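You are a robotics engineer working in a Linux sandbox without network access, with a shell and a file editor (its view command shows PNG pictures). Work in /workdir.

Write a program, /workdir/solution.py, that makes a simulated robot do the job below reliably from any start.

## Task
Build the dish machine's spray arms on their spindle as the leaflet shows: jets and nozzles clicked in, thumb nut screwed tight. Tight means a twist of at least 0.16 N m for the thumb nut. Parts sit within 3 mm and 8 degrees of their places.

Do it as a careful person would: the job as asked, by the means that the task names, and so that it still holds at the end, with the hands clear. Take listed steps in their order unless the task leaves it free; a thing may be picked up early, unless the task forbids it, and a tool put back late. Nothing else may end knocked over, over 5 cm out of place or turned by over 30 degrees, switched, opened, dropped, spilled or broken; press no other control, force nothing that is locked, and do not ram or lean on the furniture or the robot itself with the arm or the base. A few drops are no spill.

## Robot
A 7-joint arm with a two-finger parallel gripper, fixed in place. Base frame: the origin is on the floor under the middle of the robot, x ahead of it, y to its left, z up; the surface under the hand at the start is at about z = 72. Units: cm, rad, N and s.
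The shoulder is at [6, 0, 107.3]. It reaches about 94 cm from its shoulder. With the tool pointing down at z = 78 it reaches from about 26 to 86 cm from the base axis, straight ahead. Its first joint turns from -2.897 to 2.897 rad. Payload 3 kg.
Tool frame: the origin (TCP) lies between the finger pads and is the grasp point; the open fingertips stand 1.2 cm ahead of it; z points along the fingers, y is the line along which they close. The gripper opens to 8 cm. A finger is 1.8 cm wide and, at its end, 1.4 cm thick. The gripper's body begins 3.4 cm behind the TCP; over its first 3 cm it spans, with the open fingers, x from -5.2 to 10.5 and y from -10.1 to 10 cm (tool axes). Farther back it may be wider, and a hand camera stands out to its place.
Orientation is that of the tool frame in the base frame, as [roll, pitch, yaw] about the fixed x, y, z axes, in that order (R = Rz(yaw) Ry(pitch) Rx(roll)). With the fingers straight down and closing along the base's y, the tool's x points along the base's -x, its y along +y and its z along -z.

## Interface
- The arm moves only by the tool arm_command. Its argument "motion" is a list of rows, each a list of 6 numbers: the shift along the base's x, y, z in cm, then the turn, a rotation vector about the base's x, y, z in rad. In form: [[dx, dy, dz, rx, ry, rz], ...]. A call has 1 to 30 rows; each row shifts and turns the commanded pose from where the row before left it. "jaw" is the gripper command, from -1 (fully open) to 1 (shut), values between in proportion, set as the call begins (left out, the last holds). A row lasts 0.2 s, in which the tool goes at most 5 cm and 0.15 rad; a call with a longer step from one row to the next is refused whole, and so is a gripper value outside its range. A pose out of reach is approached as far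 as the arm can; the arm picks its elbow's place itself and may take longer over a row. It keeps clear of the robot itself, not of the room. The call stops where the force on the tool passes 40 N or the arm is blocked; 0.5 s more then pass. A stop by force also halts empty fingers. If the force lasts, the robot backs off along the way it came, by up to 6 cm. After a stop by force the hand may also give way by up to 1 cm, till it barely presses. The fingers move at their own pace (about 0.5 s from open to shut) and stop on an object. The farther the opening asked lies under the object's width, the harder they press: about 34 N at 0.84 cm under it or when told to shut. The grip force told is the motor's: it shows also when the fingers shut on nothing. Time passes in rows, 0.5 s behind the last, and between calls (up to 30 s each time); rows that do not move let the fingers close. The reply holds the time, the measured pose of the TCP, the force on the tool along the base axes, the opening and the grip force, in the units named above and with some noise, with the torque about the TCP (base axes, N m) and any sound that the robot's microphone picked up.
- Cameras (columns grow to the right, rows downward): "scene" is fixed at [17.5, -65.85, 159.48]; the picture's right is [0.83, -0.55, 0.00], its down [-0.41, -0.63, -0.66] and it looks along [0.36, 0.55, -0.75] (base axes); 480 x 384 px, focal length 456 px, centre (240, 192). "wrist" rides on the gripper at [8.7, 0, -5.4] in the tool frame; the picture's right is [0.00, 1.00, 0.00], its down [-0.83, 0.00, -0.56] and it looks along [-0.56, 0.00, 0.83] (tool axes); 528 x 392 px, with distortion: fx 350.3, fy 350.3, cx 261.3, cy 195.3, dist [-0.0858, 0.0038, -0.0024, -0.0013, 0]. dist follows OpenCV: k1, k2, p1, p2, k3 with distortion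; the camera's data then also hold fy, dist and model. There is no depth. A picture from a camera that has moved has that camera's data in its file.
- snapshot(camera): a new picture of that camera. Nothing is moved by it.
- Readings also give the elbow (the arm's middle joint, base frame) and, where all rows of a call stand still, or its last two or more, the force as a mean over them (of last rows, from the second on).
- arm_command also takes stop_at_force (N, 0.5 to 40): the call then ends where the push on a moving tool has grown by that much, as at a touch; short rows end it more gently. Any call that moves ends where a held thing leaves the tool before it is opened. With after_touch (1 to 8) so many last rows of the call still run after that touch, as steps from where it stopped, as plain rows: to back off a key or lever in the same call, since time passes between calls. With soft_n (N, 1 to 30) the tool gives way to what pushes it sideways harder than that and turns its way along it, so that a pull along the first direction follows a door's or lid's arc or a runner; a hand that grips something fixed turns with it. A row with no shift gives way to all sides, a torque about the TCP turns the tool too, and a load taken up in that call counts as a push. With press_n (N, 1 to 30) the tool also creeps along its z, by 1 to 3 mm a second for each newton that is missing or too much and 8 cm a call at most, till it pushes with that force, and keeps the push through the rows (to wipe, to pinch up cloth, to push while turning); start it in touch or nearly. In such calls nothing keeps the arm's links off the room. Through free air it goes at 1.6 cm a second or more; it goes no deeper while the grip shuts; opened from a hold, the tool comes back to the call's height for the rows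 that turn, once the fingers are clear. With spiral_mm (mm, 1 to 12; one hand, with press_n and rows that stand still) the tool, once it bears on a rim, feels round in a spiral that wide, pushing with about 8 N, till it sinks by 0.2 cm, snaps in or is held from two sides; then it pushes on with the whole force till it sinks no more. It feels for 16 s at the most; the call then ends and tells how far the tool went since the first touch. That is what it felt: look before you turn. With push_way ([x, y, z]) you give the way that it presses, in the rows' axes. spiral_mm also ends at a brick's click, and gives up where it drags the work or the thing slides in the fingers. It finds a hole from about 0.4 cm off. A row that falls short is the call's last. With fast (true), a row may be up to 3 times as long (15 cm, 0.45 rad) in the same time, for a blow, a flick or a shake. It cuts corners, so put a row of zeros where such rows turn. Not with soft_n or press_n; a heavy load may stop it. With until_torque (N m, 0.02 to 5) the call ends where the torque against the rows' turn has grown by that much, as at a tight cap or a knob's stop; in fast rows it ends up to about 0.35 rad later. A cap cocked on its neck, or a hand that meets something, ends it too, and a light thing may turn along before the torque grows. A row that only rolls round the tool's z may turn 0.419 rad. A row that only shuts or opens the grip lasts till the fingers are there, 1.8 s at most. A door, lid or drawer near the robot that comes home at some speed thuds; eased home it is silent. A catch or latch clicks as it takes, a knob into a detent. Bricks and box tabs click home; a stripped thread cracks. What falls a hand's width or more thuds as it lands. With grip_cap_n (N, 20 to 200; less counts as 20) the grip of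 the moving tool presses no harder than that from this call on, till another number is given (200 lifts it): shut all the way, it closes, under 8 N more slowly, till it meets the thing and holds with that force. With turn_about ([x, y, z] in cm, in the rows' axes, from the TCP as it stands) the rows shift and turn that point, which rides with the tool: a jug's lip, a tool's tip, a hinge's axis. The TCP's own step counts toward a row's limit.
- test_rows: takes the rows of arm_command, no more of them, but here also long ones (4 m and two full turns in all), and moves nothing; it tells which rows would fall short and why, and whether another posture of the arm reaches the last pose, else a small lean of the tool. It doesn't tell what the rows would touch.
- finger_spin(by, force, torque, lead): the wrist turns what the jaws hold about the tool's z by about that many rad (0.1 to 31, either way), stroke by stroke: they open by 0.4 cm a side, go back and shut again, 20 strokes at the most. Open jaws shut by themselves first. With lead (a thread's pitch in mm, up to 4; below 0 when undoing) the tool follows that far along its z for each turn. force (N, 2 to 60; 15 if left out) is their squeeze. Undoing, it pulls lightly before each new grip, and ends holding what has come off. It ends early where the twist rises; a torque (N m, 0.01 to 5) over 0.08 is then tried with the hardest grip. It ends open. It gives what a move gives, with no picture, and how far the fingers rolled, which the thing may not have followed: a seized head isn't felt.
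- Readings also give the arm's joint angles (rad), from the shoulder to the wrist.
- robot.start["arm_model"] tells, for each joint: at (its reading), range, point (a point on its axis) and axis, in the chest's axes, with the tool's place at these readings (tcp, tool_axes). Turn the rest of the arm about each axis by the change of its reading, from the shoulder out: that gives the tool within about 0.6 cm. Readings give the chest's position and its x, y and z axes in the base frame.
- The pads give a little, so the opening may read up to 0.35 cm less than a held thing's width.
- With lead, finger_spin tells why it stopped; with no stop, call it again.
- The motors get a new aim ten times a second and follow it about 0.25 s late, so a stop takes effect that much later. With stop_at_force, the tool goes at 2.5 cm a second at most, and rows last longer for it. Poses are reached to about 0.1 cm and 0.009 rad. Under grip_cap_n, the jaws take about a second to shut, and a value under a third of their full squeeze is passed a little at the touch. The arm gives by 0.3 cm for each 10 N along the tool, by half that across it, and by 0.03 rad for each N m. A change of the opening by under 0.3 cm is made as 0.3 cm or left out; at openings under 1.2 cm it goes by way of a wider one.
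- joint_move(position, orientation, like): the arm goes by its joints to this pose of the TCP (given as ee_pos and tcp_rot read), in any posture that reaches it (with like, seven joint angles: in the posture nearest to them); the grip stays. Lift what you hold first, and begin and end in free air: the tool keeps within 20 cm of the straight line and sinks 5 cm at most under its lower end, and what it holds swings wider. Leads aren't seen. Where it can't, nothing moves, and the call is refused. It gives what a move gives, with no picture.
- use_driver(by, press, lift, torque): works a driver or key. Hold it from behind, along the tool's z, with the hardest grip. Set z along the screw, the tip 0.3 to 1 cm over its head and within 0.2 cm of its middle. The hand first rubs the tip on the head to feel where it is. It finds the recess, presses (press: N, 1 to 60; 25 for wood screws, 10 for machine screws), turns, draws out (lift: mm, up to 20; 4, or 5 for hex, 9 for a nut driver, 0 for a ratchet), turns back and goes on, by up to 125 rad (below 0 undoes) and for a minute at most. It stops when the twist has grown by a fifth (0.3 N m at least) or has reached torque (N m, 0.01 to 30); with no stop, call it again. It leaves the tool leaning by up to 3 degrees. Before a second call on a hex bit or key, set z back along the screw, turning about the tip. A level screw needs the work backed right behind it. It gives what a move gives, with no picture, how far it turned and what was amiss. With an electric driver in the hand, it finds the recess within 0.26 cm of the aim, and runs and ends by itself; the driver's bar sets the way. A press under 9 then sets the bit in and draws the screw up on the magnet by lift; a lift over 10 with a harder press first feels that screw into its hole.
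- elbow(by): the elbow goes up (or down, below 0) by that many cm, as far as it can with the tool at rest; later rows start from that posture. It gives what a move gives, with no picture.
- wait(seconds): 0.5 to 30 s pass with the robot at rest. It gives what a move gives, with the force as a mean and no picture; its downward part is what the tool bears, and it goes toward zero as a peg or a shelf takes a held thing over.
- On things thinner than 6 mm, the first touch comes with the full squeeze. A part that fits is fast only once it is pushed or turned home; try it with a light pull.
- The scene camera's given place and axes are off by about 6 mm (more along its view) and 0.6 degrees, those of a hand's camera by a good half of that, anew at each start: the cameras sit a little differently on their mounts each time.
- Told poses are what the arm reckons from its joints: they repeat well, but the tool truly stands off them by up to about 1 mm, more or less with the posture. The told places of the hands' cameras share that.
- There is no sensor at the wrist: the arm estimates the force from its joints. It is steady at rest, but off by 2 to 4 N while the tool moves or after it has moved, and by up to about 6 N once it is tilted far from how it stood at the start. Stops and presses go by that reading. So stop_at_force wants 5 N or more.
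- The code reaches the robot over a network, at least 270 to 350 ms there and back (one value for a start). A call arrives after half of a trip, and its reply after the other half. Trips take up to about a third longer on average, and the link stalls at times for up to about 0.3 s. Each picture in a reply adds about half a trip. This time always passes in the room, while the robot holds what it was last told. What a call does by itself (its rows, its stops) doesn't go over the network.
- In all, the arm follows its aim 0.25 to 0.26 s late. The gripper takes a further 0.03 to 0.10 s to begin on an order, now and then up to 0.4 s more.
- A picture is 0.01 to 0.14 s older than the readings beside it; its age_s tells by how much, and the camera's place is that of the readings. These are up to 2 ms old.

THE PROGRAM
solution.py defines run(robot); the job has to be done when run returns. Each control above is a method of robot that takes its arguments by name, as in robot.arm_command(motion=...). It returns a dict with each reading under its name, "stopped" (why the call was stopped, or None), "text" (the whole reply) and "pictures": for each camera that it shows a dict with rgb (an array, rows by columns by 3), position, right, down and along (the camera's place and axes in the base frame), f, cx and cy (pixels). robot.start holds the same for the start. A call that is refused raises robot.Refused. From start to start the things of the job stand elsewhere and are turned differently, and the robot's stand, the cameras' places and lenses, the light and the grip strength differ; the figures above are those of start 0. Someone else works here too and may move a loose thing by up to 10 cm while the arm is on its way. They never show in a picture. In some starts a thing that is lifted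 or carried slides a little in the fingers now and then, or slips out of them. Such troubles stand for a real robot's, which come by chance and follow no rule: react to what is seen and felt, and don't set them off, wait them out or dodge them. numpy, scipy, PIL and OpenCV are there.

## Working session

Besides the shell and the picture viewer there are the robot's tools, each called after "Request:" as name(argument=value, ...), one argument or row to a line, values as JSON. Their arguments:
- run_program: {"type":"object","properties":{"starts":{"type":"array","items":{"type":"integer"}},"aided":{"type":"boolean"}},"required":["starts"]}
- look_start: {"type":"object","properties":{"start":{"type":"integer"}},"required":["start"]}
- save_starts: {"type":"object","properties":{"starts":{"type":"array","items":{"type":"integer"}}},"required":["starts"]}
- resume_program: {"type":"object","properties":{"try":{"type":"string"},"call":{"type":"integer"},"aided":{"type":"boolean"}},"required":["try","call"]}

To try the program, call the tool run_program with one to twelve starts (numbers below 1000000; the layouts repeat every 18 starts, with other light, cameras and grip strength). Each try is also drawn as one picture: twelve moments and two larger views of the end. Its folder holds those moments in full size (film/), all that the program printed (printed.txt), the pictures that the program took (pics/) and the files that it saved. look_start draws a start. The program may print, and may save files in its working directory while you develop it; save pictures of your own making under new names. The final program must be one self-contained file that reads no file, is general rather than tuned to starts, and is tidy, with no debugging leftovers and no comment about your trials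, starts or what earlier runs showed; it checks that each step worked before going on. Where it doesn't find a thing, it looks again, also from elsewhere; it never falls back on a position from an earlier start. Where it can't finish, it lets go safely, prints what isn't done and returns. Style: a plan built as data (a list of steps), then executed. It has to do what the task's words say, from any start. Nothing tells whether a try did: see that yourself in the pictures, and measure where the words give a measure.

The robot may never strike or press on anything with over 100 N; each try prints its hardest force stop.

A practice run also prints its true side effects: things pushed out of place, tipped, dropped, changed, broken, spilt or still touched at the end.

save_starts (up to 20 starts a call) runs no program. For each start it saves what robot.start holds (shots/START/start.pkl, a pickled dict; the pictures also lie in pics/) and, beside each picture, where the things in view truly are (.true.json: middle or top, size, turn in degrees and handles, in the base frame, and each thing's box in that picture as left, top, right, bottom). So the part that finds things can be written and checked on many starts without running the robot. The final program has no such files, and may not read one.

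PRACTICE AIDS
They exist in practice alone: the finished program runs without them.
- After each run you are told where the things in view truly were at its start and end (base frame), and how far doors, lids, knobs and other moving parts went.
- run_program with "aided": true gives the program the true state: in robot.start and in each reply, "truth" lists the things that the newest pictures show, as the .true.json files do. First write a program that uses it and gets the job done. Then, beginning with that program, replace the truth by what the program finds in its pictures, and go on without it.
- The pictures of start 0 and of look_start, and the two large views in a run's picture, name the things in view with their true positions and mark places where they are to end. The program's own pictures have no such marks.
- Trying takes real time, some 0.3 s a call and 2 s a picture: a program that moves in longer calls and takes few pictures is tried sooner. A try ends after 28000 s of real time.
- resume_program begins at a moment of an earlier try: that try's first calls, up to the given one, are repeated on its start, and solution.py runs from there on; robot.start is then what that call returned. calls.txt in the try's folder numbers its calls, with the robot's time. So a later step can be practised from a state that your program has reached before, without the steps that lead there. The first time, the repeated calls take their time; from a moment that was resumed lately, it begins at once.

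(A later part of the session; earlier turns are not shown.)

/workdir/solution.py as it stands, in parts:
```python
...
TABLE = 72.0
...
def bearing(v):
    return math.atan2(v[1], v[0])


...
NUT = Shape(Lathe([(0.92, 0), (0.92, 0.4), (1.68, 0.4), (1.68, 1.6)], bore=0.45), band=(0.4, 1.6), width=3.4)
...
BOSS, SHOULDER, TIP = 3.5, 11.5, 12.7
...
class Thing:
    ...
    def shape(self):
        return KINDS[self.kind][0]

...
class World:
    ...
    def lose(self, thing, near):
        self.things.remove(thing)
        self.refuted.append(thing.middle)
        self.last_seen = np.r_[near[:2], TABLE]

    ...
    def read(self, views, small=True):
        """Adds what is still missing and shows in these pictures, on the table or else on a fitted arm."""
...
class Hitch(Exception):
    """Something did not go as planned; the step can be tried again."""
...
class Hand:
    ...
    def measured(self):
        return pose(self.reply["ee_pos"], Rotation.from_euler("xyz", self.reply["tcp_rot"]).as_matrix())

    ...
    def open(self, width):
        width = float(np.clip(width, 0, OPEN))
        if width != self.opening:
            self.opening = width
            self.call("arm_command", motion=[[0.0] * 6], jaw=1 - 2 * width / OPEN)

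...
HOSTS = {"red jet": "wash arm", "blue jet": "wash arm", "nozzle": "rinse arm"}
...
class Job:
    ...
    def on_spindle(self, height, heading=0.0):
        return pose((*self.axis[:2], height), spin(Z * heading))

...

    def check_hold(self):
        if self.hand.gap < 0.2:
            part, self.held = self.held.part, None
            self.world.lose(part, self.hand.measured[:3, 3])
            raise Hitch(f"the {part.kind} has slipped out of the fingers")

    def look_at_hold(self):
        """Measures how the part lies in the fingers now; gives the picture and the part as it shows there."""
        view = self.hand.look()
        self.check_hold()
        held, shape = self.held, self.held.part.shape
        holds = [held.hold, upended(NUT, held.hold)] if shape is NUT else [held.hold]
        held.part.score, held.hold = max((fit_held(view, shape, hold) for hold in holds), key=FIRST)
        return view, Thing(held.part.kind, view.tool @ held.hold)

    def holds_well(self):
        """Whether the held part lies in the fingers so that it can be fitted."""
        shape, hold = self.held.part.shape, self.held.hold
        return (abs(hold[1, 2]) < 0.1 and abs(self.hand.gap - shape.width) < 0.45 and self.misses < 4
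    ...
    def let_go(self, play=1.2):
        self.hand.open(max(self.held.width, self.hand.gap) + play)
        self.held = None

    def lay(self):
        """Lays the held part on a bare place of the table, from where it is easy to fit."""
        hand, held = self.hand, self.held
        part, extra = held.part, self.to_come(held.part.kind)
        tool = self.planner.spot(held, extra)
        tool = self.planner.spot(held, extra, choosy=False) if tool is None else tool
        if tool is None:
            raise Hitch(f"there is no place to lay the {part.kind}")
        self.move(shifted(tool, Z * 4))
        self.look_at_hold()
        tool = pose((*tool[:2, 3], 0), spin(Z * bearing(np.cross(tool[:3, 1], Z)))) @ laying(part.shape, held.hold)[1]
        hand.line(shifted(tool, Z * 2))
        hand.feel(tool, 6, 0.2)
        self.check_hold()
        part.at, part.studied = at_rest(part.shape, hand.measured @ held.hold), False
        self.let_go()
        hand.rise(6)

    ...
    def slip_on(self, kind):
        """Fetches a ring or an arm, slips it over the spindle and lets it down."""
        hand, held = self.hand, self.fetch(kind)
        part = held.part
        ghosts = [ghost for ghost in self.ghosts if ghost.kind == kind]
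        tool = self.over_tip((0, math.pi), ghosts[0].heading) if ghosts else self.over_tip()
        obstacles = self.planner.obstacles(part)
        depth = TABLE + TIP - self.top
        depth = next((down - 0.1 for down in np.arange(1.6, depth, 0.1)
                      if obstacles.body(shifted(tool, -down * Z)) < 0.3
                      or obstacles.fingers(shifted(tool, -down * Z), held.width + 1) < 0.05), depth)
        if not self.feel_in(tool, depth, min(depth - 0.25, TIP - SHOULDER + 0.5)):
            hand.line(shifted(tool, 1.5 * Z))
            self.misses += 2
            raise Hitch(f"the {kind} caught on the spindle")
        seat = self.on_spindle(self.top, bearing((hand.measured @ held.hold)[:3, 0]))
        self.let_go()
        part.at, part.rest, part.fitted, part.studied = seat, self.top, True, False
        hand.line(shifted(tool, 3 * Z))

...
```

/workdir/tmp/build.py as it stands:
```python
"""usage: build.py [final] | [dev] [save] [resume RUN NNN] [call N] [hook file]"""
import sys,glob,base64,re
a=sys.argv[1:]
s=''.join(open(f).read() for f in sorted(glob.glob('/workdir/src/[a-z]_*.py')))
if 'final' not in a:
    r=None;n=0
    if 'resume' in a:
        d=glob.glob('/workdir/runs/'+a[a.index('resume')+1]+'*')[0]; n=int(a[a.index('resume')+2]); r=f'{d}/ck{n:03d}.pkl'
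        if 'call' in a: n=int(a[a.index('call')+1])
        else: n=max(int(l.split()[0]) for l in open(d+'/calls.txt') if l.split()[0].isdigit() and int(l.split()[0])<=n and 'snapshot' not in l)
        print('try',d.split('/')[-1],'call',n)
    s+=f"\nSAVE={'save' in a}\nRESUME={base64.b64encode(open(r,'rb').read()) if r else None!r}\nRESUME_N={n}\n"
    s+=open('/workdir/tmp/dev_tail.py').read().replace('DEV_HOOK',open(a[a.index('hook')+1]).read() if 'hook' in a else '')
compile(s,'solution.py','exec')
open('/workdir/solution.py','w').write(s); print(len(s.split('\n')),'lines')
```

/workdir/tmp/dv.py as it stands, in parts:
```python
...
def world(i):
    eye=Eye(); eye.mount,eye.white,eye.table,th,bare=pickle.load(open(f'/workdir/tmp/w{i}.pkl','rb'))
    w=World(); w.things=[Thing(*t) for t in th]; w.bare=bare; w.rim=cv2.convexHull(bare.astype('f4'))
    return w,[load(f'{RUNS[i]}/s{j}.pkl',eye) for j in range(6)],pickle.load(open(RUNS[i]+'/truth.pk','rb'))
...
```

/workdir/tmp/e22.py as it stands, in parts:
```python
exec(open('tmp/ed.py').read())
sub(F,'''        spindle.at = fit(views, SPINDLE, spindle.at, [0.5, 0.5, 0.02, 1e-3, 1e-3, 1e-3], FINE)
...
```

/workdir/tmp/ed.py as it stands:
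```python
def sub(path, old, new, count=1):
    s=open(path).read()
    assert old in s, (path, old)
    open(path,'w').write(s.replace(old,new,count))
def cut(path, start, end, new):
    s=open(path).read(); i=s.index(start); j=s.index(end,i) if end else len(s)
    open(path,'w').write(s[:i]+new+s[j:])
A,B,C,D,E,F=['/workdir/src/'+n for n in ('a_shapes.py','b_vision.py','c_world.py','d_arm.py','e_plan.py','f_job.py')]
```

```bash
cd /workdir && cat src/c_world.py
```

```text
# ------------------------------------------------------------------- world

HALF_TURN = pose(axes=spin(Z * math.pi))
TIPPING = 4 * DEG


@dataclass(eq=False)
class Thing:
    """A thing that has been found. Spare is the room that the fingers are to keep from others when they take it."""
    kind: str
    at: np.ndarray
    score: float = 0.0
    fitted: bool = False
    host: "Thing" = None
    rest: float = TABLE
    studied: bool = False
    spare: float = 0.12

    @property
    def shape(self):
        return KINDS[self.kind][0]

    @property
    def colour(self):
        return KINDS[self.kind][1]

    @property
    def middle(self):
        return apply(self.at, self.shape.middle)

    @property
    def small(self):
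        return self.shape.reach < 3

    @property
    def heading(self):
        return bearing(self.at[:3, 0])


class Canvas:
    """Pictures laid together as a map seen from above, at a height that may vary over the map."""

    CELL = 0.25

    def __init__(self, views, height):
        self.views = views
        spread = np.array([(x, y, 1) for x in (-0.8, 0.8) for y in (-0.6, 0.6)])
        rays = [(view.camera[:3, 3], spread @ view.camera[:3, :3].T) for view in views]
        feet = np.concatenate([eye + ray * (eye[2] - TABLE) / np.maximum(-ray[:, 2:], 0.6) for eye, ray in rays])
        self.origin = np.floor(feet.min(0)[:2])
        xy = np.stack(np.meshgrid(*[np.arange(a, b, self.CELL) for a, b in zip(self.origin, feet.max(0))]), -1)
        self.points = np.dstack([xy, height(xy) if callable(height) else np.full(xy.shape[:2], height)])
        self.pixels = [view.project(self.points).astype("f4") for view in views]
        self.nearness = [(30 / norm(self.points - view.camera[:3, 3], axis=-1)) ** 4 for view in views]

    def layer(self, name, hide=()):
        """The map of a colour, with the things in hide left out, and where it was seen at all."""
        total, weight = 0, 0
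        for view, pixels, nearness in zip(self.views, self.pixels, self.nearness):
            counts = lookup(view.layer("clear") * view.without(hide).free, pixels) * nearness
            total, weight = total + counts * lookup(view.layer(name), pixels), weight + counts
        return (total / (weight + 1e-3)).astype("f4"), weight > 0.01

    def peaks(self, image, least, apart):
        """Places where the image is highest, best first."""
        size = 2 * int(apart / self.CELL) + 1
        image = image + np.linspace(0, 1e-3, image.size, dtype="f4").reshape(image.shape)
        tops = (image >= cv2.dilate(image, np.ones((size, size)))) & (image > least)
        return self.points[tops][np.argsort(-image[tops])]

    def stencil_match(self, image, shape, reach, headings):
        """The pose at which the image is most set within a flat shape and most clear around it."""
        ticks = np.arange(-reach, reach + 0.01, self.CELL)
        grid = np.stack(np.meshgrid(ticks, ticks, [0.3]), -1)[:, :, 0]
        best = (-1, None)
        for heading in headings:
            local = grid @ spin(Z * heading)
            inner = shape.holds(local).astype("f4")
            around = cv2.dilate(inner, np.ones((13, 13))) - cv2.dilate(inner, np.ones((3, 3)))
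            if shape is LEAFLET_FOOT:
                around *= (local[..., 0] < 1.5) * np.where(abs(local[..., 1]) > shape.high[1], 5, 1)
            score = cv2.filter2D(image, -1, inner / inner.sum() - around / around.sum())
            spot = np.unravel_index(score.argmax(), score.shape)
            if score[spot] > best[0]:
                best = (score[spot], pose((*self.points[spot][:2], TABLE), spin(Z * heading)))
        return best


def nearest_views(views, point, count=4):
    """The pictures that show a small thing at this point whole, nearest first."""
    spread = point + 1.3 * np.array([X, -X, Y, -Y])
    showing = [view for view in views if view.shows(spread).all()]
    return sorted(showing, key=lambda view: norm(view.camera[:3, 3] - point))[:count]


def guesses(shape):
    """The ways in which a small part may have come to rest."""
    tilts = (0, 40, 90) if shape.two_faced else (0, 45, 90, 135, 180)
    return [tipped(k * math.pi / 4, tilt * DEG) for tilt in tilts for k in range(8 if tilt % 180 else 1)]


def underside(shape, T):
    return apply(T, shape.skin)[:, 2].min()


def at_rest(shape, T, floor=TABLE):
    """The pose of rest on a flat top that is nearest to T."""
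    tilt = 90 * DEG if shape in (JET, NOZZLE) else round(tilt_of(T) / (90 * DEG)) * 90 * DEG
    hinge = level(bearing(T[:3, 2]) + math.pi / 2)
    T = nudged(T, np.r_[0, 0, 0, hinge * (tilt - tilt_of(T))], apply(T, shape.middle))
    return shifted(T, Z * (floor - underside(shape, T)))


class World:
    """The things that have been found, and the part of the table that is known to be bare."""

    FAINT, SURE, CLEAR = 0.3, 0.45, 0.66

    def __init__(self):
        self.things = []
        self.bare = np.zeros((0, 2))
        self.last_seen, self.refuted = None, []

    def all(self, kind):
        return [thing for thing in self.things if thing.kind == kind]

    def one(self, kind):
        return self.all(kind)[0]

    def loose(self, kind):
        return [thing for thing in self.all(kind) if not thing.fitted]

    def fitted(self):
        return [thing for thing in self.things if thing.fitted]

    def is_fitted(self, kind):
        return any(thing.fitted for thing in self.all(kind))

    def movable(self):
        return [thing for thing in self.things if thing.shape.band and not thing.fitted]

    def lose(self, thing, near):
        self.things.remove(thing)
        self.refuted.append(thing.middle)
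        self.last_seen = np.r_[near[:2], TABLE]

    def arms(self):
        return [thing for thing in self.fitted() if thing.shape.sockets]

    def riders(self, arm):
        return [thing for thing in self.things if thing.host is arm]

    def stance(self, arm, heading, side=0):
        """The pose of a fitted arm: level, or with one end tipped down as far as the play of its hub allows."""
        tip = nudged(np.eye(4), np.r_[0, 0, 0, Y * TIPPING * side], arm.shape.pivot * (side, 1, 1))
        return pose((*self.one("spindle").at[:2, 3], arm.rest), spin(Z * heading)) @ tip

    def place(self, thing, at):
        """Notes a thing's new pose, and that of the parts fitted to it."""
        change = at @ inv(thing.at)
        for rider in self.riders(thing) + [thing]:
            rider.at = change @ rider.at

    @contextlib.contextmanager
    def supposing(self, moves):
        """For a while, takes things to be at other poses."""
        before = [(thing, thing.at) for thing in self.things]
        try:
            for thing, at in moves:
                self.place(thing, at)
            yield
        finally:
            for thing, at in before:
                thing.at = at

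    def missing(self):
        return [kind for kind, (_, _, count) in KINDS.items() if len(self.all(kind)) < count]

    def over(self, height):
        """The fitted things that begin above a height."""
        return [thing for thing in self.fitted() if thing.at[2, 3] > height + 0.1]

    def ground(self, xy, under):
        """The height of what a part at these places rests on: the table, a rack or an arm that is low enough."""
        height = np.full(xy.shape[:-1], TABLE)
        for thing in self.all("rack") + self.arms():
            top = thing.rest + (thing.shape.seat or thing.shape.high[2])
            local = (xy - thing.at[:2, 3]) @ thing.at[:2, :2]
            height[(abs(local) < thing.shape.high[:2]).all(-1) & (height < top) & (top < under)] = top
        return height

    def read(self, views, small=True):
        """Adds what is still missing and shows in these pictures, on the table or else on a fitted arm."""
        for kind in self.missing():
            if KINDS[kind][0].reach > 3:
                self._find_large(views, kind)
        for storey in [TABLE] + [arm.rest for arm in self.arms()]:
            kinds = [kind for kind in self.missing() if KINDS[kind][0].reach < 3]
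            if small and kinds:
                canvas = Canvas(views, lambda xy: self.ground(xy, storey + 3) + 1.0)
                for kind in kinds:
                    self._find_small(canvas, kind, storey)

    def _find_large(self, views, kind):
        shape, colour, count = KINDS[kind]
        flat, top, headings = shape, shape.seat or shape.high[2], np.arange(0, 180, 4) * DEG
        if kind == "spindle":
            top, headings = 0.5, [0]
        elif kind == "leaflet":
            if not self.all("spindle"):
                return
            flat, top = LEAFLET_FOOT, 0.5
            headings = bearing(self.one("spindle").middle) + np.arange(-60, 61, 3) * DEG
        canvas = Canvas(views, TABLE + top)
        while len(self.all(kind)) < count:
            image, _ = canvas.layer(colour, [thing for thing in self.things if not thing.small])
            score, at = canvas.stencil_match(image, flat, math.ceil(flat.high[:2].max()) + 4, headings)
            at = fit(views, shape, at, [1, 1, 0.05, 0.002, 0.002, 0.1], ROUGH[:2] + FINE, colour)
            thing = Thing(kind, at, edge_score(views, shape, at))
            if score < 0.45 or thing.score < 0.4:
                return
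            self.things.append(thing)

    def _find_small(self, canvas, kind, storey):
        shape, colour, count = KINDS[kind]
        tall = self.all("leaflet") + self.over(storey)
        arms = self.all("wash arm") + self.all("rinse arm")
        image, _ = canvas.layer(colour, self.things if kind == "nut" else tall + arms * (kind == "spacer"))
        blur = 0.45 * shape.high[0] / canvas.CELL
        seeds = list(canvas.peaks(cv2.GaussianBlur(image, (0, 0), blur), 0.2, shape.high[0])[:24])
        if kind == "nut":
            holes, _ = canvas.layer("hole", tall + arms + [thing for thing in self.things if thing.small])
            seeds += list(canvas.peaks(cv2.GaussianBlur(holes, (0, 0), 1.2), 0.12, 1.5)[:24])
        found = [self.identify(canvas.views, kind, seed) for seed in seeds
                 if seed[2] > storey and self.on_table(seed, 1.0)]
        for thing in sorted(filter(None, found), key=lambda thing: -thing.score):
            apart = all(norm(other.middle - thing.middle) > 1.3 for other in self.things)
            lenient = kind == "nut" and all(norm(point - thing.middle) > 3 for point in self.refuted)
            if apart and thing.score > (self.FAINT if lenient else self.SURE) and len(self.all(kind)) < count:
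                self.things.append(thing)

    def map_table(self, views):
        """Adds the largest bare patch that these pictures show to what is known of the table."""
        if not views:
            return
        canvas = Canvas(views, TABLE)
        image, _ = canvas.layer("table")
        bare = cv2.erode((image > 0.5).astype("u1"), np.ones((5, 5)))
        count, labels, stats, _ = cv2.connectedComponentsWithStats(bare)
        if count > 1:
            main = labels == 1 + stats[1:, cv2.CC_STAT_AREA].argmax()
            self.bare = np.vstack([self.bare, canvas.points[::4, ::4, :2][main[::4, ::4]]])
            self.rim = cv2.convexHull(self.bare.astype("f4"))

    def on_table(self, point, margin):
        return cv2.pointPolygonTest(self.rim, (float(point[0]), float(point[1])), True) > margin

    def ends(self):
        """Planes (normal, offset) that fence off all beyond the ends of the table as far as it has been seen."""
        _, (width, depth), degrees = cv2.minAreaRect(self.rim)
        normals = np.array([level((degrees + 90 * (depth > width) + end + doubt) * DEG)
                            for end in (0, 180) for doubt in (-6, -3, 0, 3, 6)])
        return np.c_[normals, 1 - (self.rim[:, 0] @ normals[:, :2].T).max(0)]

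    def in_sight(self, thing, views):
        """Whether any of the pictures has a free view of a loose thing's place."""
        return not thing.small or bool(nearest_views(self.unhidden(thing, views), thing.middle))

    def unhidden(self, thing, views):
        """The pictures with the fitted things blanked out that may hide a loose thing."""
        return [view.without(self.over(underside(thing.shape, thing.at) - 0.7)) for view in views]

    def recognise(self, thing, views):
        """Sets a loose thing's pose by new pictures; False if they don't show it where it was."""
        views = self.unhidden(thing, views)
        if thing.small:
            found = self.identify(views, thing.kind, thing.middle, thing.at)
        else:
            at = fit(views, thing.shape, thing.at, [1, 1, 0.1, 0.01, 0.01, 0.1], ROUGH[1:] + FINE, thing.colour)
            found = Thing(thing.kind, at, edge_score(views, thing.shape, at))
        shift = np.inf if found is None else norm(found.middle - thing.middle)
        # The nut mirrors what is round it, so a faint likeness will do where it has been seen well before.
        known = thing.kind == "nut" and thing.score > self.SURE and shift < 1
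        if shift > 2.5 or found.score < (self.FAINT if known else self.SURE):
            return False
        thing.at, thing.score = found.at, max(found.score, thing.score)
        return True

    def follow_arms(self, views, held=()):
        """Finds how the fitted arms, which spin freely and can tip a little, stand now."""
        for arm in sorted(self.arms(), key=lambda thing: -thing.rest):
            showing = [view.without(held) for view in views if view.overlooks(arm.shape, arm.at)]
            arm.score = 0.0
            if showing:
                self._follow_arm(arm, showing)

    def _follow_arm(self, arm, views):
        clear = [view.without(self.over(arm.at[2, 3])) for view in views]

        def refined(headings):
            fits = [fit(clear, arm.shape, self.stance(arm, heading, side), [0.1, 0.1, 0.08, 0.006, 0.006, 0.1],
                        [(0.5, False)] + FINE) for heading in headings for side in (0, 1, -1)]
            return [(edge_score(clear, arm.shape, at) - 0.5 * tilt_of(at), at) for at in fits]

        def filled(at):
            return sum(paint_score(views, rider.shape, at @ inv(arm.at) @ rider.at, rider.colour)
                       for rider in self.riders(arm))
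        arm.score, at = max(refined([arm.heading]), key=FIRST)
        if arm.score < 0.5:
            headings = [heading for heading in arm.heading + np.arange(-90, 90, 2) * DEG
                        if any(view.overlooks(arm.shape, self.stance(arm, heading)) for view in views)]
            headings.sort(key=lambda heading: -edge_score(views, arm.shape, self.stance(arm, heading)))
            arm.score, at = max([(arm.score + 0.08, at)] + refined(headings[:4]), key=FIRST)
        if norm(turn_between(arm.at, at)) > 20 * DEG and filled(at @ HALF_TURN) > filled(at) + 0.4:
            at = at @ HALF_TURN
        if arm.score > 0.35:
            self.place(arm, at)

    def follow_stem(self, part, reach, views, clicked):
        """Finds how a part stands in a socket: how deep, and leaning which way. False if it isn't surely there."""
        arm, end = part.host, part.shape.low * Z
        views = [view.without([rider for rider in self.riders(arm) if rider is not part]) for view in views]
        leans = [0 * X] + [level(k * math.pi / 3) * 9 * DEG for k in range(6)]
        stances = [(0.35, lean) for lean in leans] + [(depth, 0 * X) for depth in (0.0, 0.15, 0.6, -end[2])]
        found = []
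        for depth, lean in stances:
            start = arm.at @ pose((reach, 0, arm.shape.seat - depth), spin(lean)) @ pose(-end)
            at = fit(views, part.shape, start, [0.03, 0.03, 0.1, 0.06, 0.06, 1e-3], ROUGH[2:] + FINE, part.colour,
                     pivot=end)
            found.append((agreement(views, part.shape, at, part.colour) + 0.12 * (clicked and depth == -end[2]), at))
        part.score, at = max(found, key=FIRST)
        if part.score > self.SURE:
            part.at = at
        if len(views) < 2 or part.score < self.SURE:
            return part.score > self.CLEAR
        loose = self.identify(views, part.kind, part.middle)
        return loose is None or loose.score < part.score + 0.15

    def identify(self, views, kind, seed, known=None):
        """The best pose of a small part near the seed, out of all the ways it may lie."""
        shape, colour, _ = KINDS[kind]
        views = nearest_views(views, seed)
        if not views:
            return None
        paint = None if kind == "nut" else colour
        rough = [(reach, bool(paint)) for reach, _ in ROUGH]
        floor = self.ground(seed[None, :2], seed[2])[0]
        starts = [] if known is None else [known]
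        for axes in guesses(shape):
            T = pose(seed - axes @ shape.middle, axes)
            starts.append(shifted(T, Z * (floor - underside(shape, T))))
        lift = 0.8 if len(views) > 1 else 0.1

        def best(poses, turn, passes, count):
            poses = [fit(views, shape, T, [1, 1, lift, turn, turn, 0.4], passes, paint) for T in poses]
            scored = [Thing(kind, T, agreement(views, shape, T, colour)) for T in poses
                      if underside(shape, T) > TABLE - 0.6]
            return sorted(scored, key=lambda thing: -thing.score)[:count]
        likely = best(starts, 0.05, rough + FINE[:1], 4)
        return next(iter(best([thing.at for thing in likely], 0.2, FINE, 1)), None)
```

```bash
cd /workdir && sed -n 398,450p src/f_job.py
```

```text
        return tool

    def check_bed(self, over):
        """Looks past the held part whether the ring that is to carry it is still on the spindle."""
        rings = [ring for ring in self.world.all(BEDS.get(self.held.part.kind)) if not ring.studied]
        for ring, aside in itertools.product(rings, (8, -8) if self.held.part.shape.sockets else (0,)):
            with contextlib.suppress(Hitch):
                self.move(shifted(over, aside * over[:3, 1]))
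            view, shown = self.look_at_hold()
            if view.shows_past(ring, shown):
                if self.sits(ring, [view], [shown]):
                    return
                self.lay()
                self.confirm(ring)
                ring.studied = True
                raise Hitch(f"the {ring.kind} had to be looked at with a free hand")

    def make_bed(self, kind):
        """Puts back the ring that is to carry a part, if it has come off the spindle."""
        if kind in BEDS and not self.world.is_fitted(BEDS[kind]):
            self.thread(BEDS[kind])

    def feel_in(self, tool, depth, enough):
        """Lowers the held part by depth, feeling round where it catches; False unless it sinks by enough."""
        hand, spread = self.hand, 1 + self.planner.unrest % 1.5
        for aside in FEELERS:
            start = shifted(tool, spread * aside)
            if aside.any():
                hand.creep(shifted(start, Z * min(0.3, hand.measured[2, 3] + 0.25 - tool[2, 3])))
            hand.feel(shifted(start, -depth * Z), 8, 0.2)
            self.check_hold()
            if hand.measured[2, 3] < tool[2, 3] - enough:
                return True
        return False

    def thread(self, kind):
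        """Gets a ring or an arm onto the stack and sees that it sits there."""
        self.make_bed(kind)
        if not self.world.is_fitted(kind):
            self.slip_on(kind)
        self.confirm(self.world.one(kind))

    def confirm(self, part):
        self.hand.open(OPEN)
        if not self.shows(part):
            self.world.lose(part, self.axis)
            raise Hitch(f"the {part.kind} does not show in its place")

    def slip_on(self, kind):
        """Fetches a ring or an arm, slips it over the spindle and lets it down."""
        hand, held = self.hand, self.fetch(kind)
        part = held.part
        ghosts = [ghost for ghost in self.ghosts if ghost.kind == kind]
```

```bash
cd /workdir && cat src/d_arm.py
```

```text
# --------------------------------------------------------------------- arm

class Hitch(Exception):
    """Something did not go as planned; the step can be tried again."""


# The forearm as balls, given by how far they lie back from the wrist and to its side.
FOREARM = np.array([(back, side * min(8, 12 - 0.5 * back)) for back in range(0, 24, 3) for side in (0, 0.5, 1)]
                   + [(back, 0) for back in range(24, 40, 3)])


class Chain:
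    """The arm's joints, for many postures at once."""

    def __init__(self, start):
        model, chest = start["arm_model"], np.array(start["chest position"])
        self.rest, (self.low, self.high) = np.array(model["at"]), np.array(model["range"]).T
        self.pivots, self.axes = np.array(model["point"]) + chest, unit(model["axis"])
        left, _, right = np.linalg.svd(np.array(model["tool_axes"]).T)
        self.tool = pose(model["tcp"] + chest, left @ right)
        self.cross = np.array([np.cross(np.eye(3), axis) for axis in self.axes])

    def forward(self, joints):
        """The tool's poses, and the pivots and axes of the joints."""
        T = np.tile(np.eye(4), (len(joints), 1, 1))
        pivots, axes = [], []
        turns = (joints - self.rest).T[..., None, None]
        for turn, pivot, axis, cross in zip(turns, self.pivots, self.axes, self.cross):
            pivots.append(T[:, :3, :3] @ pivot + T[:, :3, 3])
            axes.append(T[:, :3, :3] @ axis)
            T[:, :3, :3] = T[:, :3, :3] @ (np.eye(3) + np.sin(turn) * cross + (1 - np.cos(turn)) * cross @ cross)
            T[:, :3, 3] = pivots[-1] - T[:, :3, :3] @ pivot
        return T @ self.tool, np.stack(pivots, 1), np.stack(axes, 1)

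    def forearms(self, joints):
        """For each posture, points along the forearm and along the beam that stands out at its side."""
        _, pivots, axes = self.forward(joints)
        back = axes[:, 4] * np.sign(((pivots[:, 3] - pivots[:, 5]) * axes[:, 4]).sum(1, keepdims=True))
        return pivots[:, None, 5] + FOREARM @ np.stack([back, axes[:, 5]], 1)

    def approach(self, goals, joints, rounds, margin=0.0, upright=0.0):
        """Moves the joints towards the goals by the least turns; gives them and what is left to go."""
        low, high = self.low + margin, self.high - margin
        for count in range(rounds + 1):
            tools, pivots, axes = self.forward(joints)
            error = np.c_[(goals[:, :3, 3] - tools[:, :3, 3]) / 40,
                          Rotation.from_matrix(goals[:, :3, :3] @ tools[:, :3, :3].transpose(0, 2, 1)).as_rotvec()]
            if count == rounds:
                return joints, norm(error, axis=1)
            slopes = np.concatenate([np.cross(axes, tools[:, None, :3, 3] - pivots) / 40, axes], 2)
            wish = -joints * np.eye(7)[2] * upright * (count < rounds - 8)
            error -= np.einsum("nij,ni->nj", slopes, wish)
            free = np.ones(joints.shape)
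            for _ in range(2):
                some = slopes * free[..., None]
                pull = np.linalg.solve(some.transpose(0, 2, 1) @ some + 1e-3 * np.eye(6), error[..., None])
                step = (some @ pull)[..., 0] + wish
                free[((joints <= low) & (step < 0)) | ((joints >= high) & (step > 0))] = 0
            joints = np.clip(joints + step * np.minimum(1, 0.35 / (abs(step).max(1, keepdims=True) + 1e-9)), low, high)

    def postures(self, goals, present):
        """The best posture for each pose, and its strain: 0 is easy, infinite is out of reach."""
        goals = np.asarray(goals)
        wrists = goals[:, :3, 3] - 21 * goals[:, :3, 2]
        base = np.arctan2(wrists[:, 1], wrists[:, 0])
        heading = np.arctan2(-goals[:, 0, 1], goals[:, 1, 1])
        seeds = [np.tile(present, (len(goals), 1))]
        for swing, lap in ((0, 0), (0, 1), (1.9, 0), (-1.9, 0)):
            roll = wrap(base - heading - 0.75 * swing + 0.8) - 0.8
            roll = roll - lap * np.sign(roll + 0.8) * 2 * math.pi
            seeds.append(np.column_stack(np.broadcast_arrays(base, 0.5, 0, 1.8, swing, 1.0, roll)))
        seeds = np.clip(np.concatenate(seeds), self.low, self.high)
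        joints, error = self.approach(np.tile(goals, (5, 1, 1)), seeds, 32, margin=0.12, upright=0.3)
        room = np.minimum(joints - self.low, self.high - joints)
        strain = (ramp(room, 0.5, 0.1).sum(1) + 2 * ramp(joints[:, 3], 1.1, 0.6) + 2 * ramp(abs(joints[:, 2]), 0.2, 1.4)
                  + ramp(joints[:, 5], 0.5, 0.1))
        strain = np.where((error < 0.004) & (joints[:, 3] > 0.6) & (abs(joints[:, 2]) < 1.3), strain, np.inf)
        effort = strain + 0.15 * norm(joints - present, axis=1)
        best = effort.reshape(5, -1).argmin(0) * len(goals) + np.arange(len(goals))
        return joints[best], strain[best]


# The gripper's body, the camera and the last links, as boxes in the tool frame or the camera's.
BODY = np.array([((-2.1, -10.2, -6.4), (2.1, 10.2, -3.4)), ((-3.2, -10.2, -10.6), (3.2, 10.2, -6.4)),
                 ((-5.2, -1.8, -8.2), (-2, 1.8, -4.2)), ((2, -1.5, -10), (8.5, 1.5, -6.8)),
                 ((-4.6, -9, -16), (4.6, 4.6, -10.6)), ((-5.2, -5.2, -29), (5.2, 5.2, -16))])
CAMERA_BODY = np.array([((-1.5, -1.4, -2.7), (1.5, 1.4, 0.1))])
BODY_CORNERS = np.vstack([*corners_of(BODY), apply(MOUNT, corners_of(CAMERA_BODY)[0])])


def box_distance(points, boxes):
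    if not len(points):
        return 99.0
    outside = np.maximum(boxes[:, None, 0] - points, points - boxes[:, None, 1])
    worst = outside.max(-1)
    return worst.min() if worst.min() < 0 else norm(np.maximum(outside, 0), axis=-1).min()


class Obstacles:
    """Everything that the hand must keep clear of: things as points, the table and the walls as planes."""

    PEGS = np.array([(x, y, 2.55) for x in (-4, 4) for y in (-2.8, 2.8)])
    BRIM = RACK.high * [(x, y, 1) for s in np.linspace(-1, 1, 100) for x, y in ((s, 1), (s, -1), (1, s), (-1, s))]
    RIB = np.array([(x, y, -0.02) for x in (-0.4, 0.4) for y in np.arange(-2.4, 2.5, 0.4)])

    def __init__(self, things, ends, without=()):
        clouds = [np.zeros((1, 3))] + [apply(thing.at, thing.shape.skin) for thing in things if thing not in without]
        for rack in (thing for thing in things if thing.kind == "rack"):
            clouds += [apply(rack.at, self.PEGS), apply(rack.at, self.BRIM)]
            clouds += [apply(pose(thing.middle - 0.2 * Z, rack.at[:3, :3]), self.RIB) for thing in things
                       if thing.kind == "washer" and norm(thing.middle - rack.middle) < 9 and not thing.fitted]
        clouds += [apply(thing.at, BOLTS.skin) for thing in things if thing.kind == "spindle"]
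        self.points = np.concatenate(clouds)
        self.tree = cKDTree(self.points)
        self.board = self.points[self.points[:, 2] > TABLE + 3][::4]
        back = [inv(thing.at @ pose(17 * X))[0] for thing in things if thing.kind == "leaflet"]
        self.ends, self.planes = ends, np.vstack([ends, *back, (0, 0, -1, TABLE)])

    def _room(self, points):
        return -(points @ self.planes[:, :3].T + self.planes[:, 3]).max()

    def away_from_ends(self, tool, room):
        """A pose, shifted along the table if it has less than this room from one of its ends."""
        lack = self.ends @ tool[:, 3] + room
        return shifted(tool, -max(lack.max(), 0) * self.ends[lack.argmax(), :3])

    def fingers(self, tool, gap, with_table=True):
        boxes = finger_boxes(gap) + np.outer((0, 1), 0.05 * Z)
        near = self.points[self.tree.query_ball_point(tool[:3, 3], gap / 2 + 6.5)]
        room = box_distance(apply(inv(tool), near), boxes)
        return min(room, self._room(apply(tool, np.vstack(corners_of(boxes))))) if with_table else room

    def body(self, tool):
        corners = apply(tool, BODY_CORNERS)
        near = self.points[((self.points > corners.min(0) - 2) & (self.points < corners.max(0) + 2)).all(1)]
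        local = apply(inv(tool), near)
        return min(box_distance(local, BODY), box_distance(apply(inv(MOUNT), local), CAMERA_BODY), self._room(corners))

    def forearm(self, spine):
        return min(norm(self.board - spine[:, None], axis=2).min(initial=99), self._room(spine)) - 5.6

    def load(self, shape, T):
        points = apply(T, shape.skin[::2])
        return min(self.tree.query(points, distance_upper_bound=5)[0].min() - 0.3, self._room(points))

    def hand(self, tool, gap, held=None):
        """The least room round the hand and what it holds, given as (shape, pose in the tool)."""
        room = min(self.fingers(tool, gap), self.body(tool))
        return min(room, self.load(held[0], tool @ held[1])) if held else room


YIELD, STIFFNESS = 0.15, 28.0
# How far the hand may swing out while the arm changes its posture.
SWING = 35.0


def steps_between(a, b, stride=4.0, swing=0.13):
    shift, turn = b[:3, 3] - a[:3, 3], turn_between(a, b)
    count = max(1, math.ceil(max(norm(shift) / stride, norm(turn) / swing)))
    return [nudged(a, np.r_[shift, turn] * k / count) for k in range(1, count + 1)]


def raised(tool, height, slant):
    """The tool lifted to a height, on a way that slants by that much towards where the arm reaches easily."""
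    out = norm(tool[:2, 3])
    aside = slant * (np.clip(out, 48, 70) - out) / 15
    return shifted(tool, (height - tool[2, 3]) * (Z + aside * tool[:3, 3] * (1, 1, 0) / out))


class Hand:
    """Moves the tool. Rows add up on the commanded pose, so that pose is kept here as aim."""

    def __init__(self, robot):
        self.robot, self.reply = robot, robot.start
        self.chain, self.eye = Chain(robot.start), Eye()
        self.aim, self.opening = self.measured, OPEN
        self.snapped, self.idle = False, 0.0

    @property
    def measured(self):
        return pose(self.reply["ee_pos"], Rotation.from_euler("xyz", self.reply["tcp_rot"]).as_matrix())

    @property
    def joints(self):
        return np.array(self.reply["joint angles"])

    @property
    def gap(self):
        return self.reply["finger_gap"]

    @property
    def push(self):
        """How hard the tool bears down, reckoned from the reading that was last taken as idle."""
        return self.reply["contact_force"][2] - self.idle

    def call(self, control, **arguments):
        try:
            self.reply = getattr(self.robot, control)(**arguments)
        except self.robot.Refused as refusal:
            raise Hitch(f"{control} was refused: {refusal}")
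        self.snapped |= any(line.startswith("heard") and "snap" in line for line in self.reply["text"].splitlines())
        return self.reply

    def rows(self, poses):
        return [np.r_[b[:3, 3] - a[:3, 3], turn_between(a, b)].tolist() for a, b in zip([self.aim] + poses, poses)]

    def follow(self, poses, **options):
        """Runs through the poses, one to a row; False if it was stopped on the way."""
        for first in range(0, len(poses), 30):
            batch = poses[first:first + 30]
            reply = self.call("arm_command", motion=self.rows(batch), **options)
            if reply["stopped"] or "out of reach" in reply["text"]:
                self.aim = self.measured
                return False
            self.aim = batch[-1]
        return True

    def glide(self, poses):
        """A move through free air, which ends at rest."""
        if not self.follow(poses + poses[-1:] * 2):
            raise Hitch(f"the arm did not get through: {self.reply['stopped'] or 'out of reach'}")
        off = np.r_[self.aim[:3, 3] - self.measured[:3, 3], turn_between(self.measured, self.aim)]
        if norm(off[:3]) > 0.25 or norm(off[3:]) > 0.016:
            goal, self.aim = self.aim, self.measured
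            self.follow(steps_between(self.aim, goal) + [goal] * 2)

    def line(self, goal, stride=4.0):
        self.glide(steps_between(self.aim, goal, stride))

    def creep(self, goal):
        """A short move that also makes up for how far the tool stands off its aim."""
        self.aim = self.measured
        self.line(goal, 0.5)

    def rise(self, by, stride=2.0):
        self.line(shifted(self.aim, Z * by), stride)

    def feel(self, goal, force, stride=0.3):
        """Goes straight for the goal; False if the push grew by that force before it."""
        return self.follow(steps_between(self.aim, goal, stride) + [goal], stop_at_force=force)

    def tare(self):
        self.idle = self.reply["contact_force"][2]

    def bear_down(self, force):
        """Goes down or up step by step till it pushes with this force; after a snap it goes no deeper.

        Under the load the arm yields outwards, so the aim slants inwards.
        """
        slant = -YIELD * unit(self.aim[:3, 3] * (1, 1, 0)) - Z
        for _ in range(10):
            missing = force - self.push
            if abs(missing) < 2 or (missing > 0 and self.snapped):
                break
            if not self.follow([shifted(self.aim, slant * np.clip(missing / STIFFNESS, -0.5, 0.35))] * 2):
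                break

    def open(self, width):
        width = float(np.clip(width, 0, OPEN))
        if width != self.opening:
            self.opening = width
            self.call("arm_command", motion=[[0.0] * 6], jaw=1 - 2 * width / OPEN)

    def turn_nut(self, by, torque, lead):
        """Turns what stands between the fingers stroke by stroke; gives why that ended early, if it did."""
        stopped = self.call("finger_spin", by=by, force=15, torque=torque, lead=lead)["stopped"] or ""
        self.aim, self.opening = self.measured, self.gap
        return stopped

    def look(self):
        picture = self.robot.snapshot(camera="wrist")["pictures"]["wrist"]
        return View(picture, OPEN if self.opening == OPEN else self.gap, self.eye)

    def route(self, goal, posture, obstacles, held):
        """A way to the goal that goes up, across and down, no higher than it has to; None if there is none."""
        start = self.aim
        low = max(start[2, 3], goal[2, 3])
        arches = ((0, 0), (3, 0), (6, 0), (9, 0), (13, 0), (18, 0), (13, 15), (25, 15))
        for slant, (height, detour) in itertools.product((0, 1), arches):
            if height and low + height > TABLE + 40:
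                continue
            up, over = [raised(end, low + height, slant) for end in (start, goal)]
            across = self._crossing(up, over, posture, detour)
            way = (steps_between(start, up) + [up] if up[2, 3] > start[2, 3] + 0.01 else []) + across
            way += [over] + steps_between(over, goal) if over[2, 3] > goal[2, 3] + 0.01 else []
            if obstacles is None or self._passes(way, obstacles, held):
                return way
        return None

    def _crossing(self, a, b, posture, detour):
        """Straight from a to b, turning as the joints would on their own shortest way."""
        shares = np.linspace(0, 1, 40)[:, None]
        first = self.chain.approach(a[None], self.joints[None], 10)[0]
        last = self.chain.approach(b[None], posture[None], 10)[0]
        poses = self.chain.forward(first + shares * (last - first))[0]
        slip_a, slip_b = turn_between(poses[0], a), turn_between(poses[-1], b)
        inward = -unit((a + b)[:3, 3] * (1, 1, 0)) * detour
        way, previous = [], a
        for T, (share,) in zip(poses, shares):
            T = pose(a[:3, 3] + share * (b - a)[:3, 3] + inward * math.sin(math.pi * share),
                     spin((1 - share) * slip_a + share * slip_b) @ T[:3, :3])
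            if share == 1 or norm((T - previous)[:3, 3]) > 2.8 or norm(turn_between(previous, T)) > 0.09:
                way += steps_between(previous, T, 4.8, 0.145)
                previous = T
        return way

    def _passes(self, way, obstacles, held):
        """Whether the joints can follow a way, with room that may be scant only near its ends."""
        joints, previous, gap = self.joints[None], self.aim, max(self.gap, 1.0)
        ends = [(end, min(obstacles.hand(end, gap, held), 0.6) - 0.15) for end in (self.aim, way[-1])]
        for T in way:
            for between in steps_between(previous, T, 2.5, 0.1):
                wanted = min(room + 0.15 * norm((between - end)[:2, 3]) + norm(turn_between(end, between))
                             for end, room in ends)
                if obstacles.hand(between, gap, held) < min(wanted, 1.2):
                    return False
            joints, error = self.chain.approach(T[None], joints, 5, margin=0.02)
            stretched = joints[0, 3] < min(0.55, self.joints[3] - 0.02)
            if error[0] > 0.02 or stretched or obstacles.forearm(self.chain.forearms(joints)[0]) < 0.5:
                return False
            previous = T
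        return True

    def reaches(self, goal):
        return self.chain.postures([goal], self.joints)[1][0] < np.inf

    def travel(self, goal, obstacles, held=None):
        """Goes to a pose by a clear way, and lifts the elbow there if it has sunk."""
        (posture,), (strain,) = self.chain.postures([goal], self.joints)
        if strain == np.inf or (obstacles and obstacles.hand(goal, max(self.gap, 1.0), held) < -0.2):
            raise Hitch("the hand has no room or no reach where it is to go")
        way = self.route(goal, posture, obstacles, held)
        if way is None:
            self.unwind(goal, posture, obstacles)
            way = self.route(goal, posture, obstacles, held)
        if way is None:
            raise Hitch("there is no clear way for the hand")
        self.glide(way)
        sunk = self.chain.forward(posture[None])[1][0, 3, 2] - self.reply["elbow"][2]
        if sunk > 2:
            self.call("elbow", by=float(sunk))
            self.creep(goal)

    def unwind(self, goal, posture, obstacles):
        """Goes high over the table and there, by the joints, into a posture like the one wanted at the goal."""
        self.follow(steps_between(self.aim, shifted(self.aim, Z * max(0, TABLE + 36 - self.aim[2, 3]))))
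        if self.measured[2, 3] < TABLE + 24:
            raise Hitch("the hand does not get high enough to change the arm's posture")
        self.follow(steps_between(self.aim, obstacles.away_from_ends(self.aim, SWING)))
        outward = unit(obstacles.away_from_ends(goal, SWING)[:3, 3] * (1, 1, 0))
        stations = np.array([pose(reach * outward + Z * (TABLE + 36), goal[:3, :3]) for reach in (56, 62, 50, 68, 44)])
        joints, error = self.chain.approach(stations, np.tile(posture, (len(stations), 1)), 30, 0.1, 0.3)
        best = (error > 0.004).argmin()
        self.call("joint_move", position=stations[best, :3, 3].tolist(), like=joints[best].tolist(),
                  orientation=Rotation.from_matrix(goal[:3, :3]).as_euler("xyz").tolist())
        self.aim = self.measured
```

```bash
cd /workdir && grep -n "^SPINDLE\|^BEARING\|^SPACER\|^WASHER\|^NUT\|^JET\|^NOZZLE\|^TABLE\|^BOSS\|^TIP\|^WASH_ARM\|^RINSE\|SHOULDER" -A3 src/a_shapes.py | head -90
```

```text
20:TABLE = 72.0
21-OPEN = 8.0
22-X, Y, Z = np.eye(3)
23-FIRST = itemgetter(0)
--
234:JET = Shape(Lathe([(0.39, -1.0), (0.52, -0.82), (0.52, 0), (1.025, 0), (1.03, 1.1), (0.6, 1.61)]),
235-            Mark.circle(0.275, 1.61 * Z), band=(0, 1.1), width=2.1)
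236:NOZZLE = Shape(Lathe([(0.28, -0.79), (0.38, -0.63), (0.385, 0), (0.72, 0), (0.72, 1.12), (0.39, 1.52)], step=0.16),
237-               Mark.circle(0.135, 1.53 * Z), band=(0, 1.12), width=1.46)
238:BEARING, SPACER, WASHER = ring(1.8, 1.0), ring(1.4, 2.2), ring(1.5, 0.4)
239:NUT = Shape(Lathe([(0.92, 0), (0.92, 0.4), (1.68, 0.4), (1.68, 1.6)], bore=0.45), band=(0.4, 1.6), width=3.4)
240:WASH_ARM = SprayArm(15, 3.0, 1.8, 2.4, 2.4, (6.5, 12.5), 0.6)
241:RINSE_ARM = SprayArm(13, 2.0, 1.4, 1.8, 2.0, (5.5, 11.0), 0.46)
242:BOSS, SHOULDER, TIP = 3.5, 11.5, 12.7
243:SPINDLE = Shape(Lathe([(5, 0), (5, 0.5), (2.2, 0.5), (2.2, BOSS), (0.6, BOSS), (0.6, SHOULDER),
244:                       (0.4, SHOULDER), (0.4, TIP)], step=0.35))
245-BOLTS = Shape(*[Lathe([(0.52, 0.5), (0.52, 0.9)], at=3.7 * level((k + 0.5) * math.pi / 2)) for k in range(4)])
246-RACK = Shape(Block((-10, -5.5, 0), (10, 5.5, 2.0)))
247-LEAFLET = Shape(Block((0, -21, 0), (0.3, 21, 29.7), 1.0, pose((0, 0, 0.45), spin(Y * 30.5 * DEG))),
```

```bash
cd /workdir && ls runs | tail -20 && sed -n 535,560p runs/063_start454/calls.txt | cut -c1-220; ls runs/063_start454 | head; ls runs/063_start454/pics | tail -5
```

```text
058_start445
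059_start445
060_start445
061_start445
062_start441
062_start447
062_start448
063_start449
063_start450
063_start451
063_start452
063_start453
063_start454
063_start455
063_start456
063_start457
063_start458
063_start459
063_start460
064_start454
535 1219.9 s arm_command
536 1224.1 s arm_command
537 1224.4 s snapshot
538 1227.6 s arm_command
539 1227.9 s snapshot
540 1230.5 s arm_command
541 1233.7 s arm_command
542 1235.5 s arm_command
543 1237.7 s arm_command
544 1238.0 s snapshot
545 1242.3 s arm_command
546 1242.7 s snapshot
547 1244.7 s arm_command
548 1246.3 s arm_command
549 1249.6 s arm_command
550 1251.0 s arm_command
551 1252.4 s arm_command
552 1254.1 s arm_command
553 1255.5 s arm_command
554 1257.0 s arm_command
555 1258.8 s arm_command
556 1260.3 s arm_command
557 1261.7 s arm_command
558 1263.7 s arm_command
559 1265.1 s arm_command
560 1266.6 s arm_command
calls.txt
film
film.png
pics
printed.txt
solution.py
708_wrist.png
710_wrist.json
710_wrist.png
712_wrist.json
712_wrist.png
```

```bash
cd /workdir && cat > tmp/e30.py <<'EOF'
exec(open('tmp/ed.py').read())
cut(F, "    def check_hold(self):", "    def look_at_hold(self):", '''    def check_hold(self):
        """Makes sure that the fingers still hold the part. One that is lost over the spindle may have come onto it."""
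        hand, held = self.hand, self.held
        part, at = held.part, hand.measured @ held.hold
        threaded = part.kind not in HOSTS and norm((at[:3, 3] - self.axis)[:2]) < 1 and at[2, 3] < TABLE + TIP + 4
        if hand.gap >= (0.6 * min(held.width, part.shape.width) if threaded else 0.2):
            return
        if not threaded:
            self.held = None
            self.world.lose(part, hand.measured[:3, 3])
        elif part.shape is NUT:
            self.let_go()
            part.at, part.studied = self.on_spindle(TABLE + TIP - 0.3), False
        else:
            self.let_down()
        raise Hitch(f"the {part.kind} has slipped out of the fingers")

''')
sub(F, '''    def lay(self):
''', '''    def let_down(self):
        """Lets the held part sink onto the stack on the spindle."""
        part, at, top = self.held.part, self.hand.measured @ self.held.hold, self.top
        self.let_go()
        part.at, part.rest, part.fitted, part.studied = self.on_spindle(top, bearing(at[:3, 0])), top, True, False

    def lay(self):
''')
sub(F, '''        seat = self.on_spindle(self.top, bearing((hand.measured @ held.hold)[:3, 0]))
        self.let_go()
        part.at, part.rest, part.fitted, part.studied = seat, self.top, True, False
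''', '''        self.let_down()
''')
EOF
python tmp/e30.py && python tmp/build.py final && python tmp/undef.py | grep -v "unused local"; awk 'length>120' solution.py | head; cat tmp/fp.py; cat tmp/probe.py; cat runs/063_start454/printed.txt; cat runs/064_start454/printed.txt | head -30
```

```text
2477 lines
undefined self top
undefined part top
unused globals {'run'}
unused methods []
long lines []
"""pictures of final-build runs: P=Pics('048_start415'); P.v(n, gap); P.world"""
exec(open('/workdir/tmp/dv.py').read())
import json
from PIL import Image
class Pics:
    def __init__(s,run,survey=True):
        s.d=rdir(run); s.ns=sorted(int(f.split('/')[-1].split('_')[0]) for f in glob.glob(s.d+'/pics/*_wrist.png')); s.eye=Eye()
        views=[s.v(n) for n in s.ns[1:7]]
        calibrate(s.eye,views)
        for v in views: v.layers.clear()
        w=s.world=World(); w.map_table(views); w.read(views,small=False); true_up(s.eye,views,[t for t in w.things if t.kind!='leaflet'])
        if survey: w.read(views)
    def v(s,n,gap=8.):
        f=f'{s.d}/pics/{n:03d}_wrist'; j=json.load(open(f+'.json')); j['rgb']=np.array(Image.open(f+'.png').convert('RGB')); j['dist']=np.array(j['dist'])
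        v=View(j,gap,s.eye); v.rgb=j['rgb']; v.n=n; return v
def run(robot):
    s = robot.start
    print(s["ee_pos"], s["tcp_rot"], s["contact_force"], s["finger_gap"], s["stopped"], [l for l in s["text"].splitlines() if "stop" in l or "heard" in l])
    robot.snapshot(camera="scene")
    robot.snapshot(camera="wrist")
Hitch: the arm did not get through: stopped in row 4: the held thing left the tool; the commanded pose is now the measured one
Hitch: the arm did not get through: stopped in row 2: the force on the tool passed its limit at 50 N (the readings are from after the stop); the commanded pose is now the measured one
Hitch: the arm did not get through: stopped in row 2: the force on the tool passed its limit at 51 N (the readings are from after the stop); the commanded pose is now the measured one
Hitch: the arm did not get through: stopped in row 2: the force on the tool passed its limit at 63 N (the readings are from after the stop); the commanded pose is now the measured one
Hitch: the arm did not get through: stopped in row 2: the force on the tool passed its limit at 62 N (the readings are from after the stop); the commanded pose is now the measured one
Hitch: the arm did not get through: stopped in row 2: the force on the tool passed its limit at 56 N (the readings are from after the stop); the commanded pose is now the measured one
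Hitch: the washer has slipped out of the fingers
Hitch: not found: washer
Hitch: not found: washer
Not done: washer on the spindle; thumb nut screwed tight; arms still crossed
[61.51, -6.06, 84.83] [-3.135, 0.011, -1.571] [-1.0, -0.9, 6.6] 0.75 stopped in row 12: the held thing left the tool; the commanded pose is now the measured one ['stopped in row 12: the held thing left the tool; the commanded pose is now the measured one']
```

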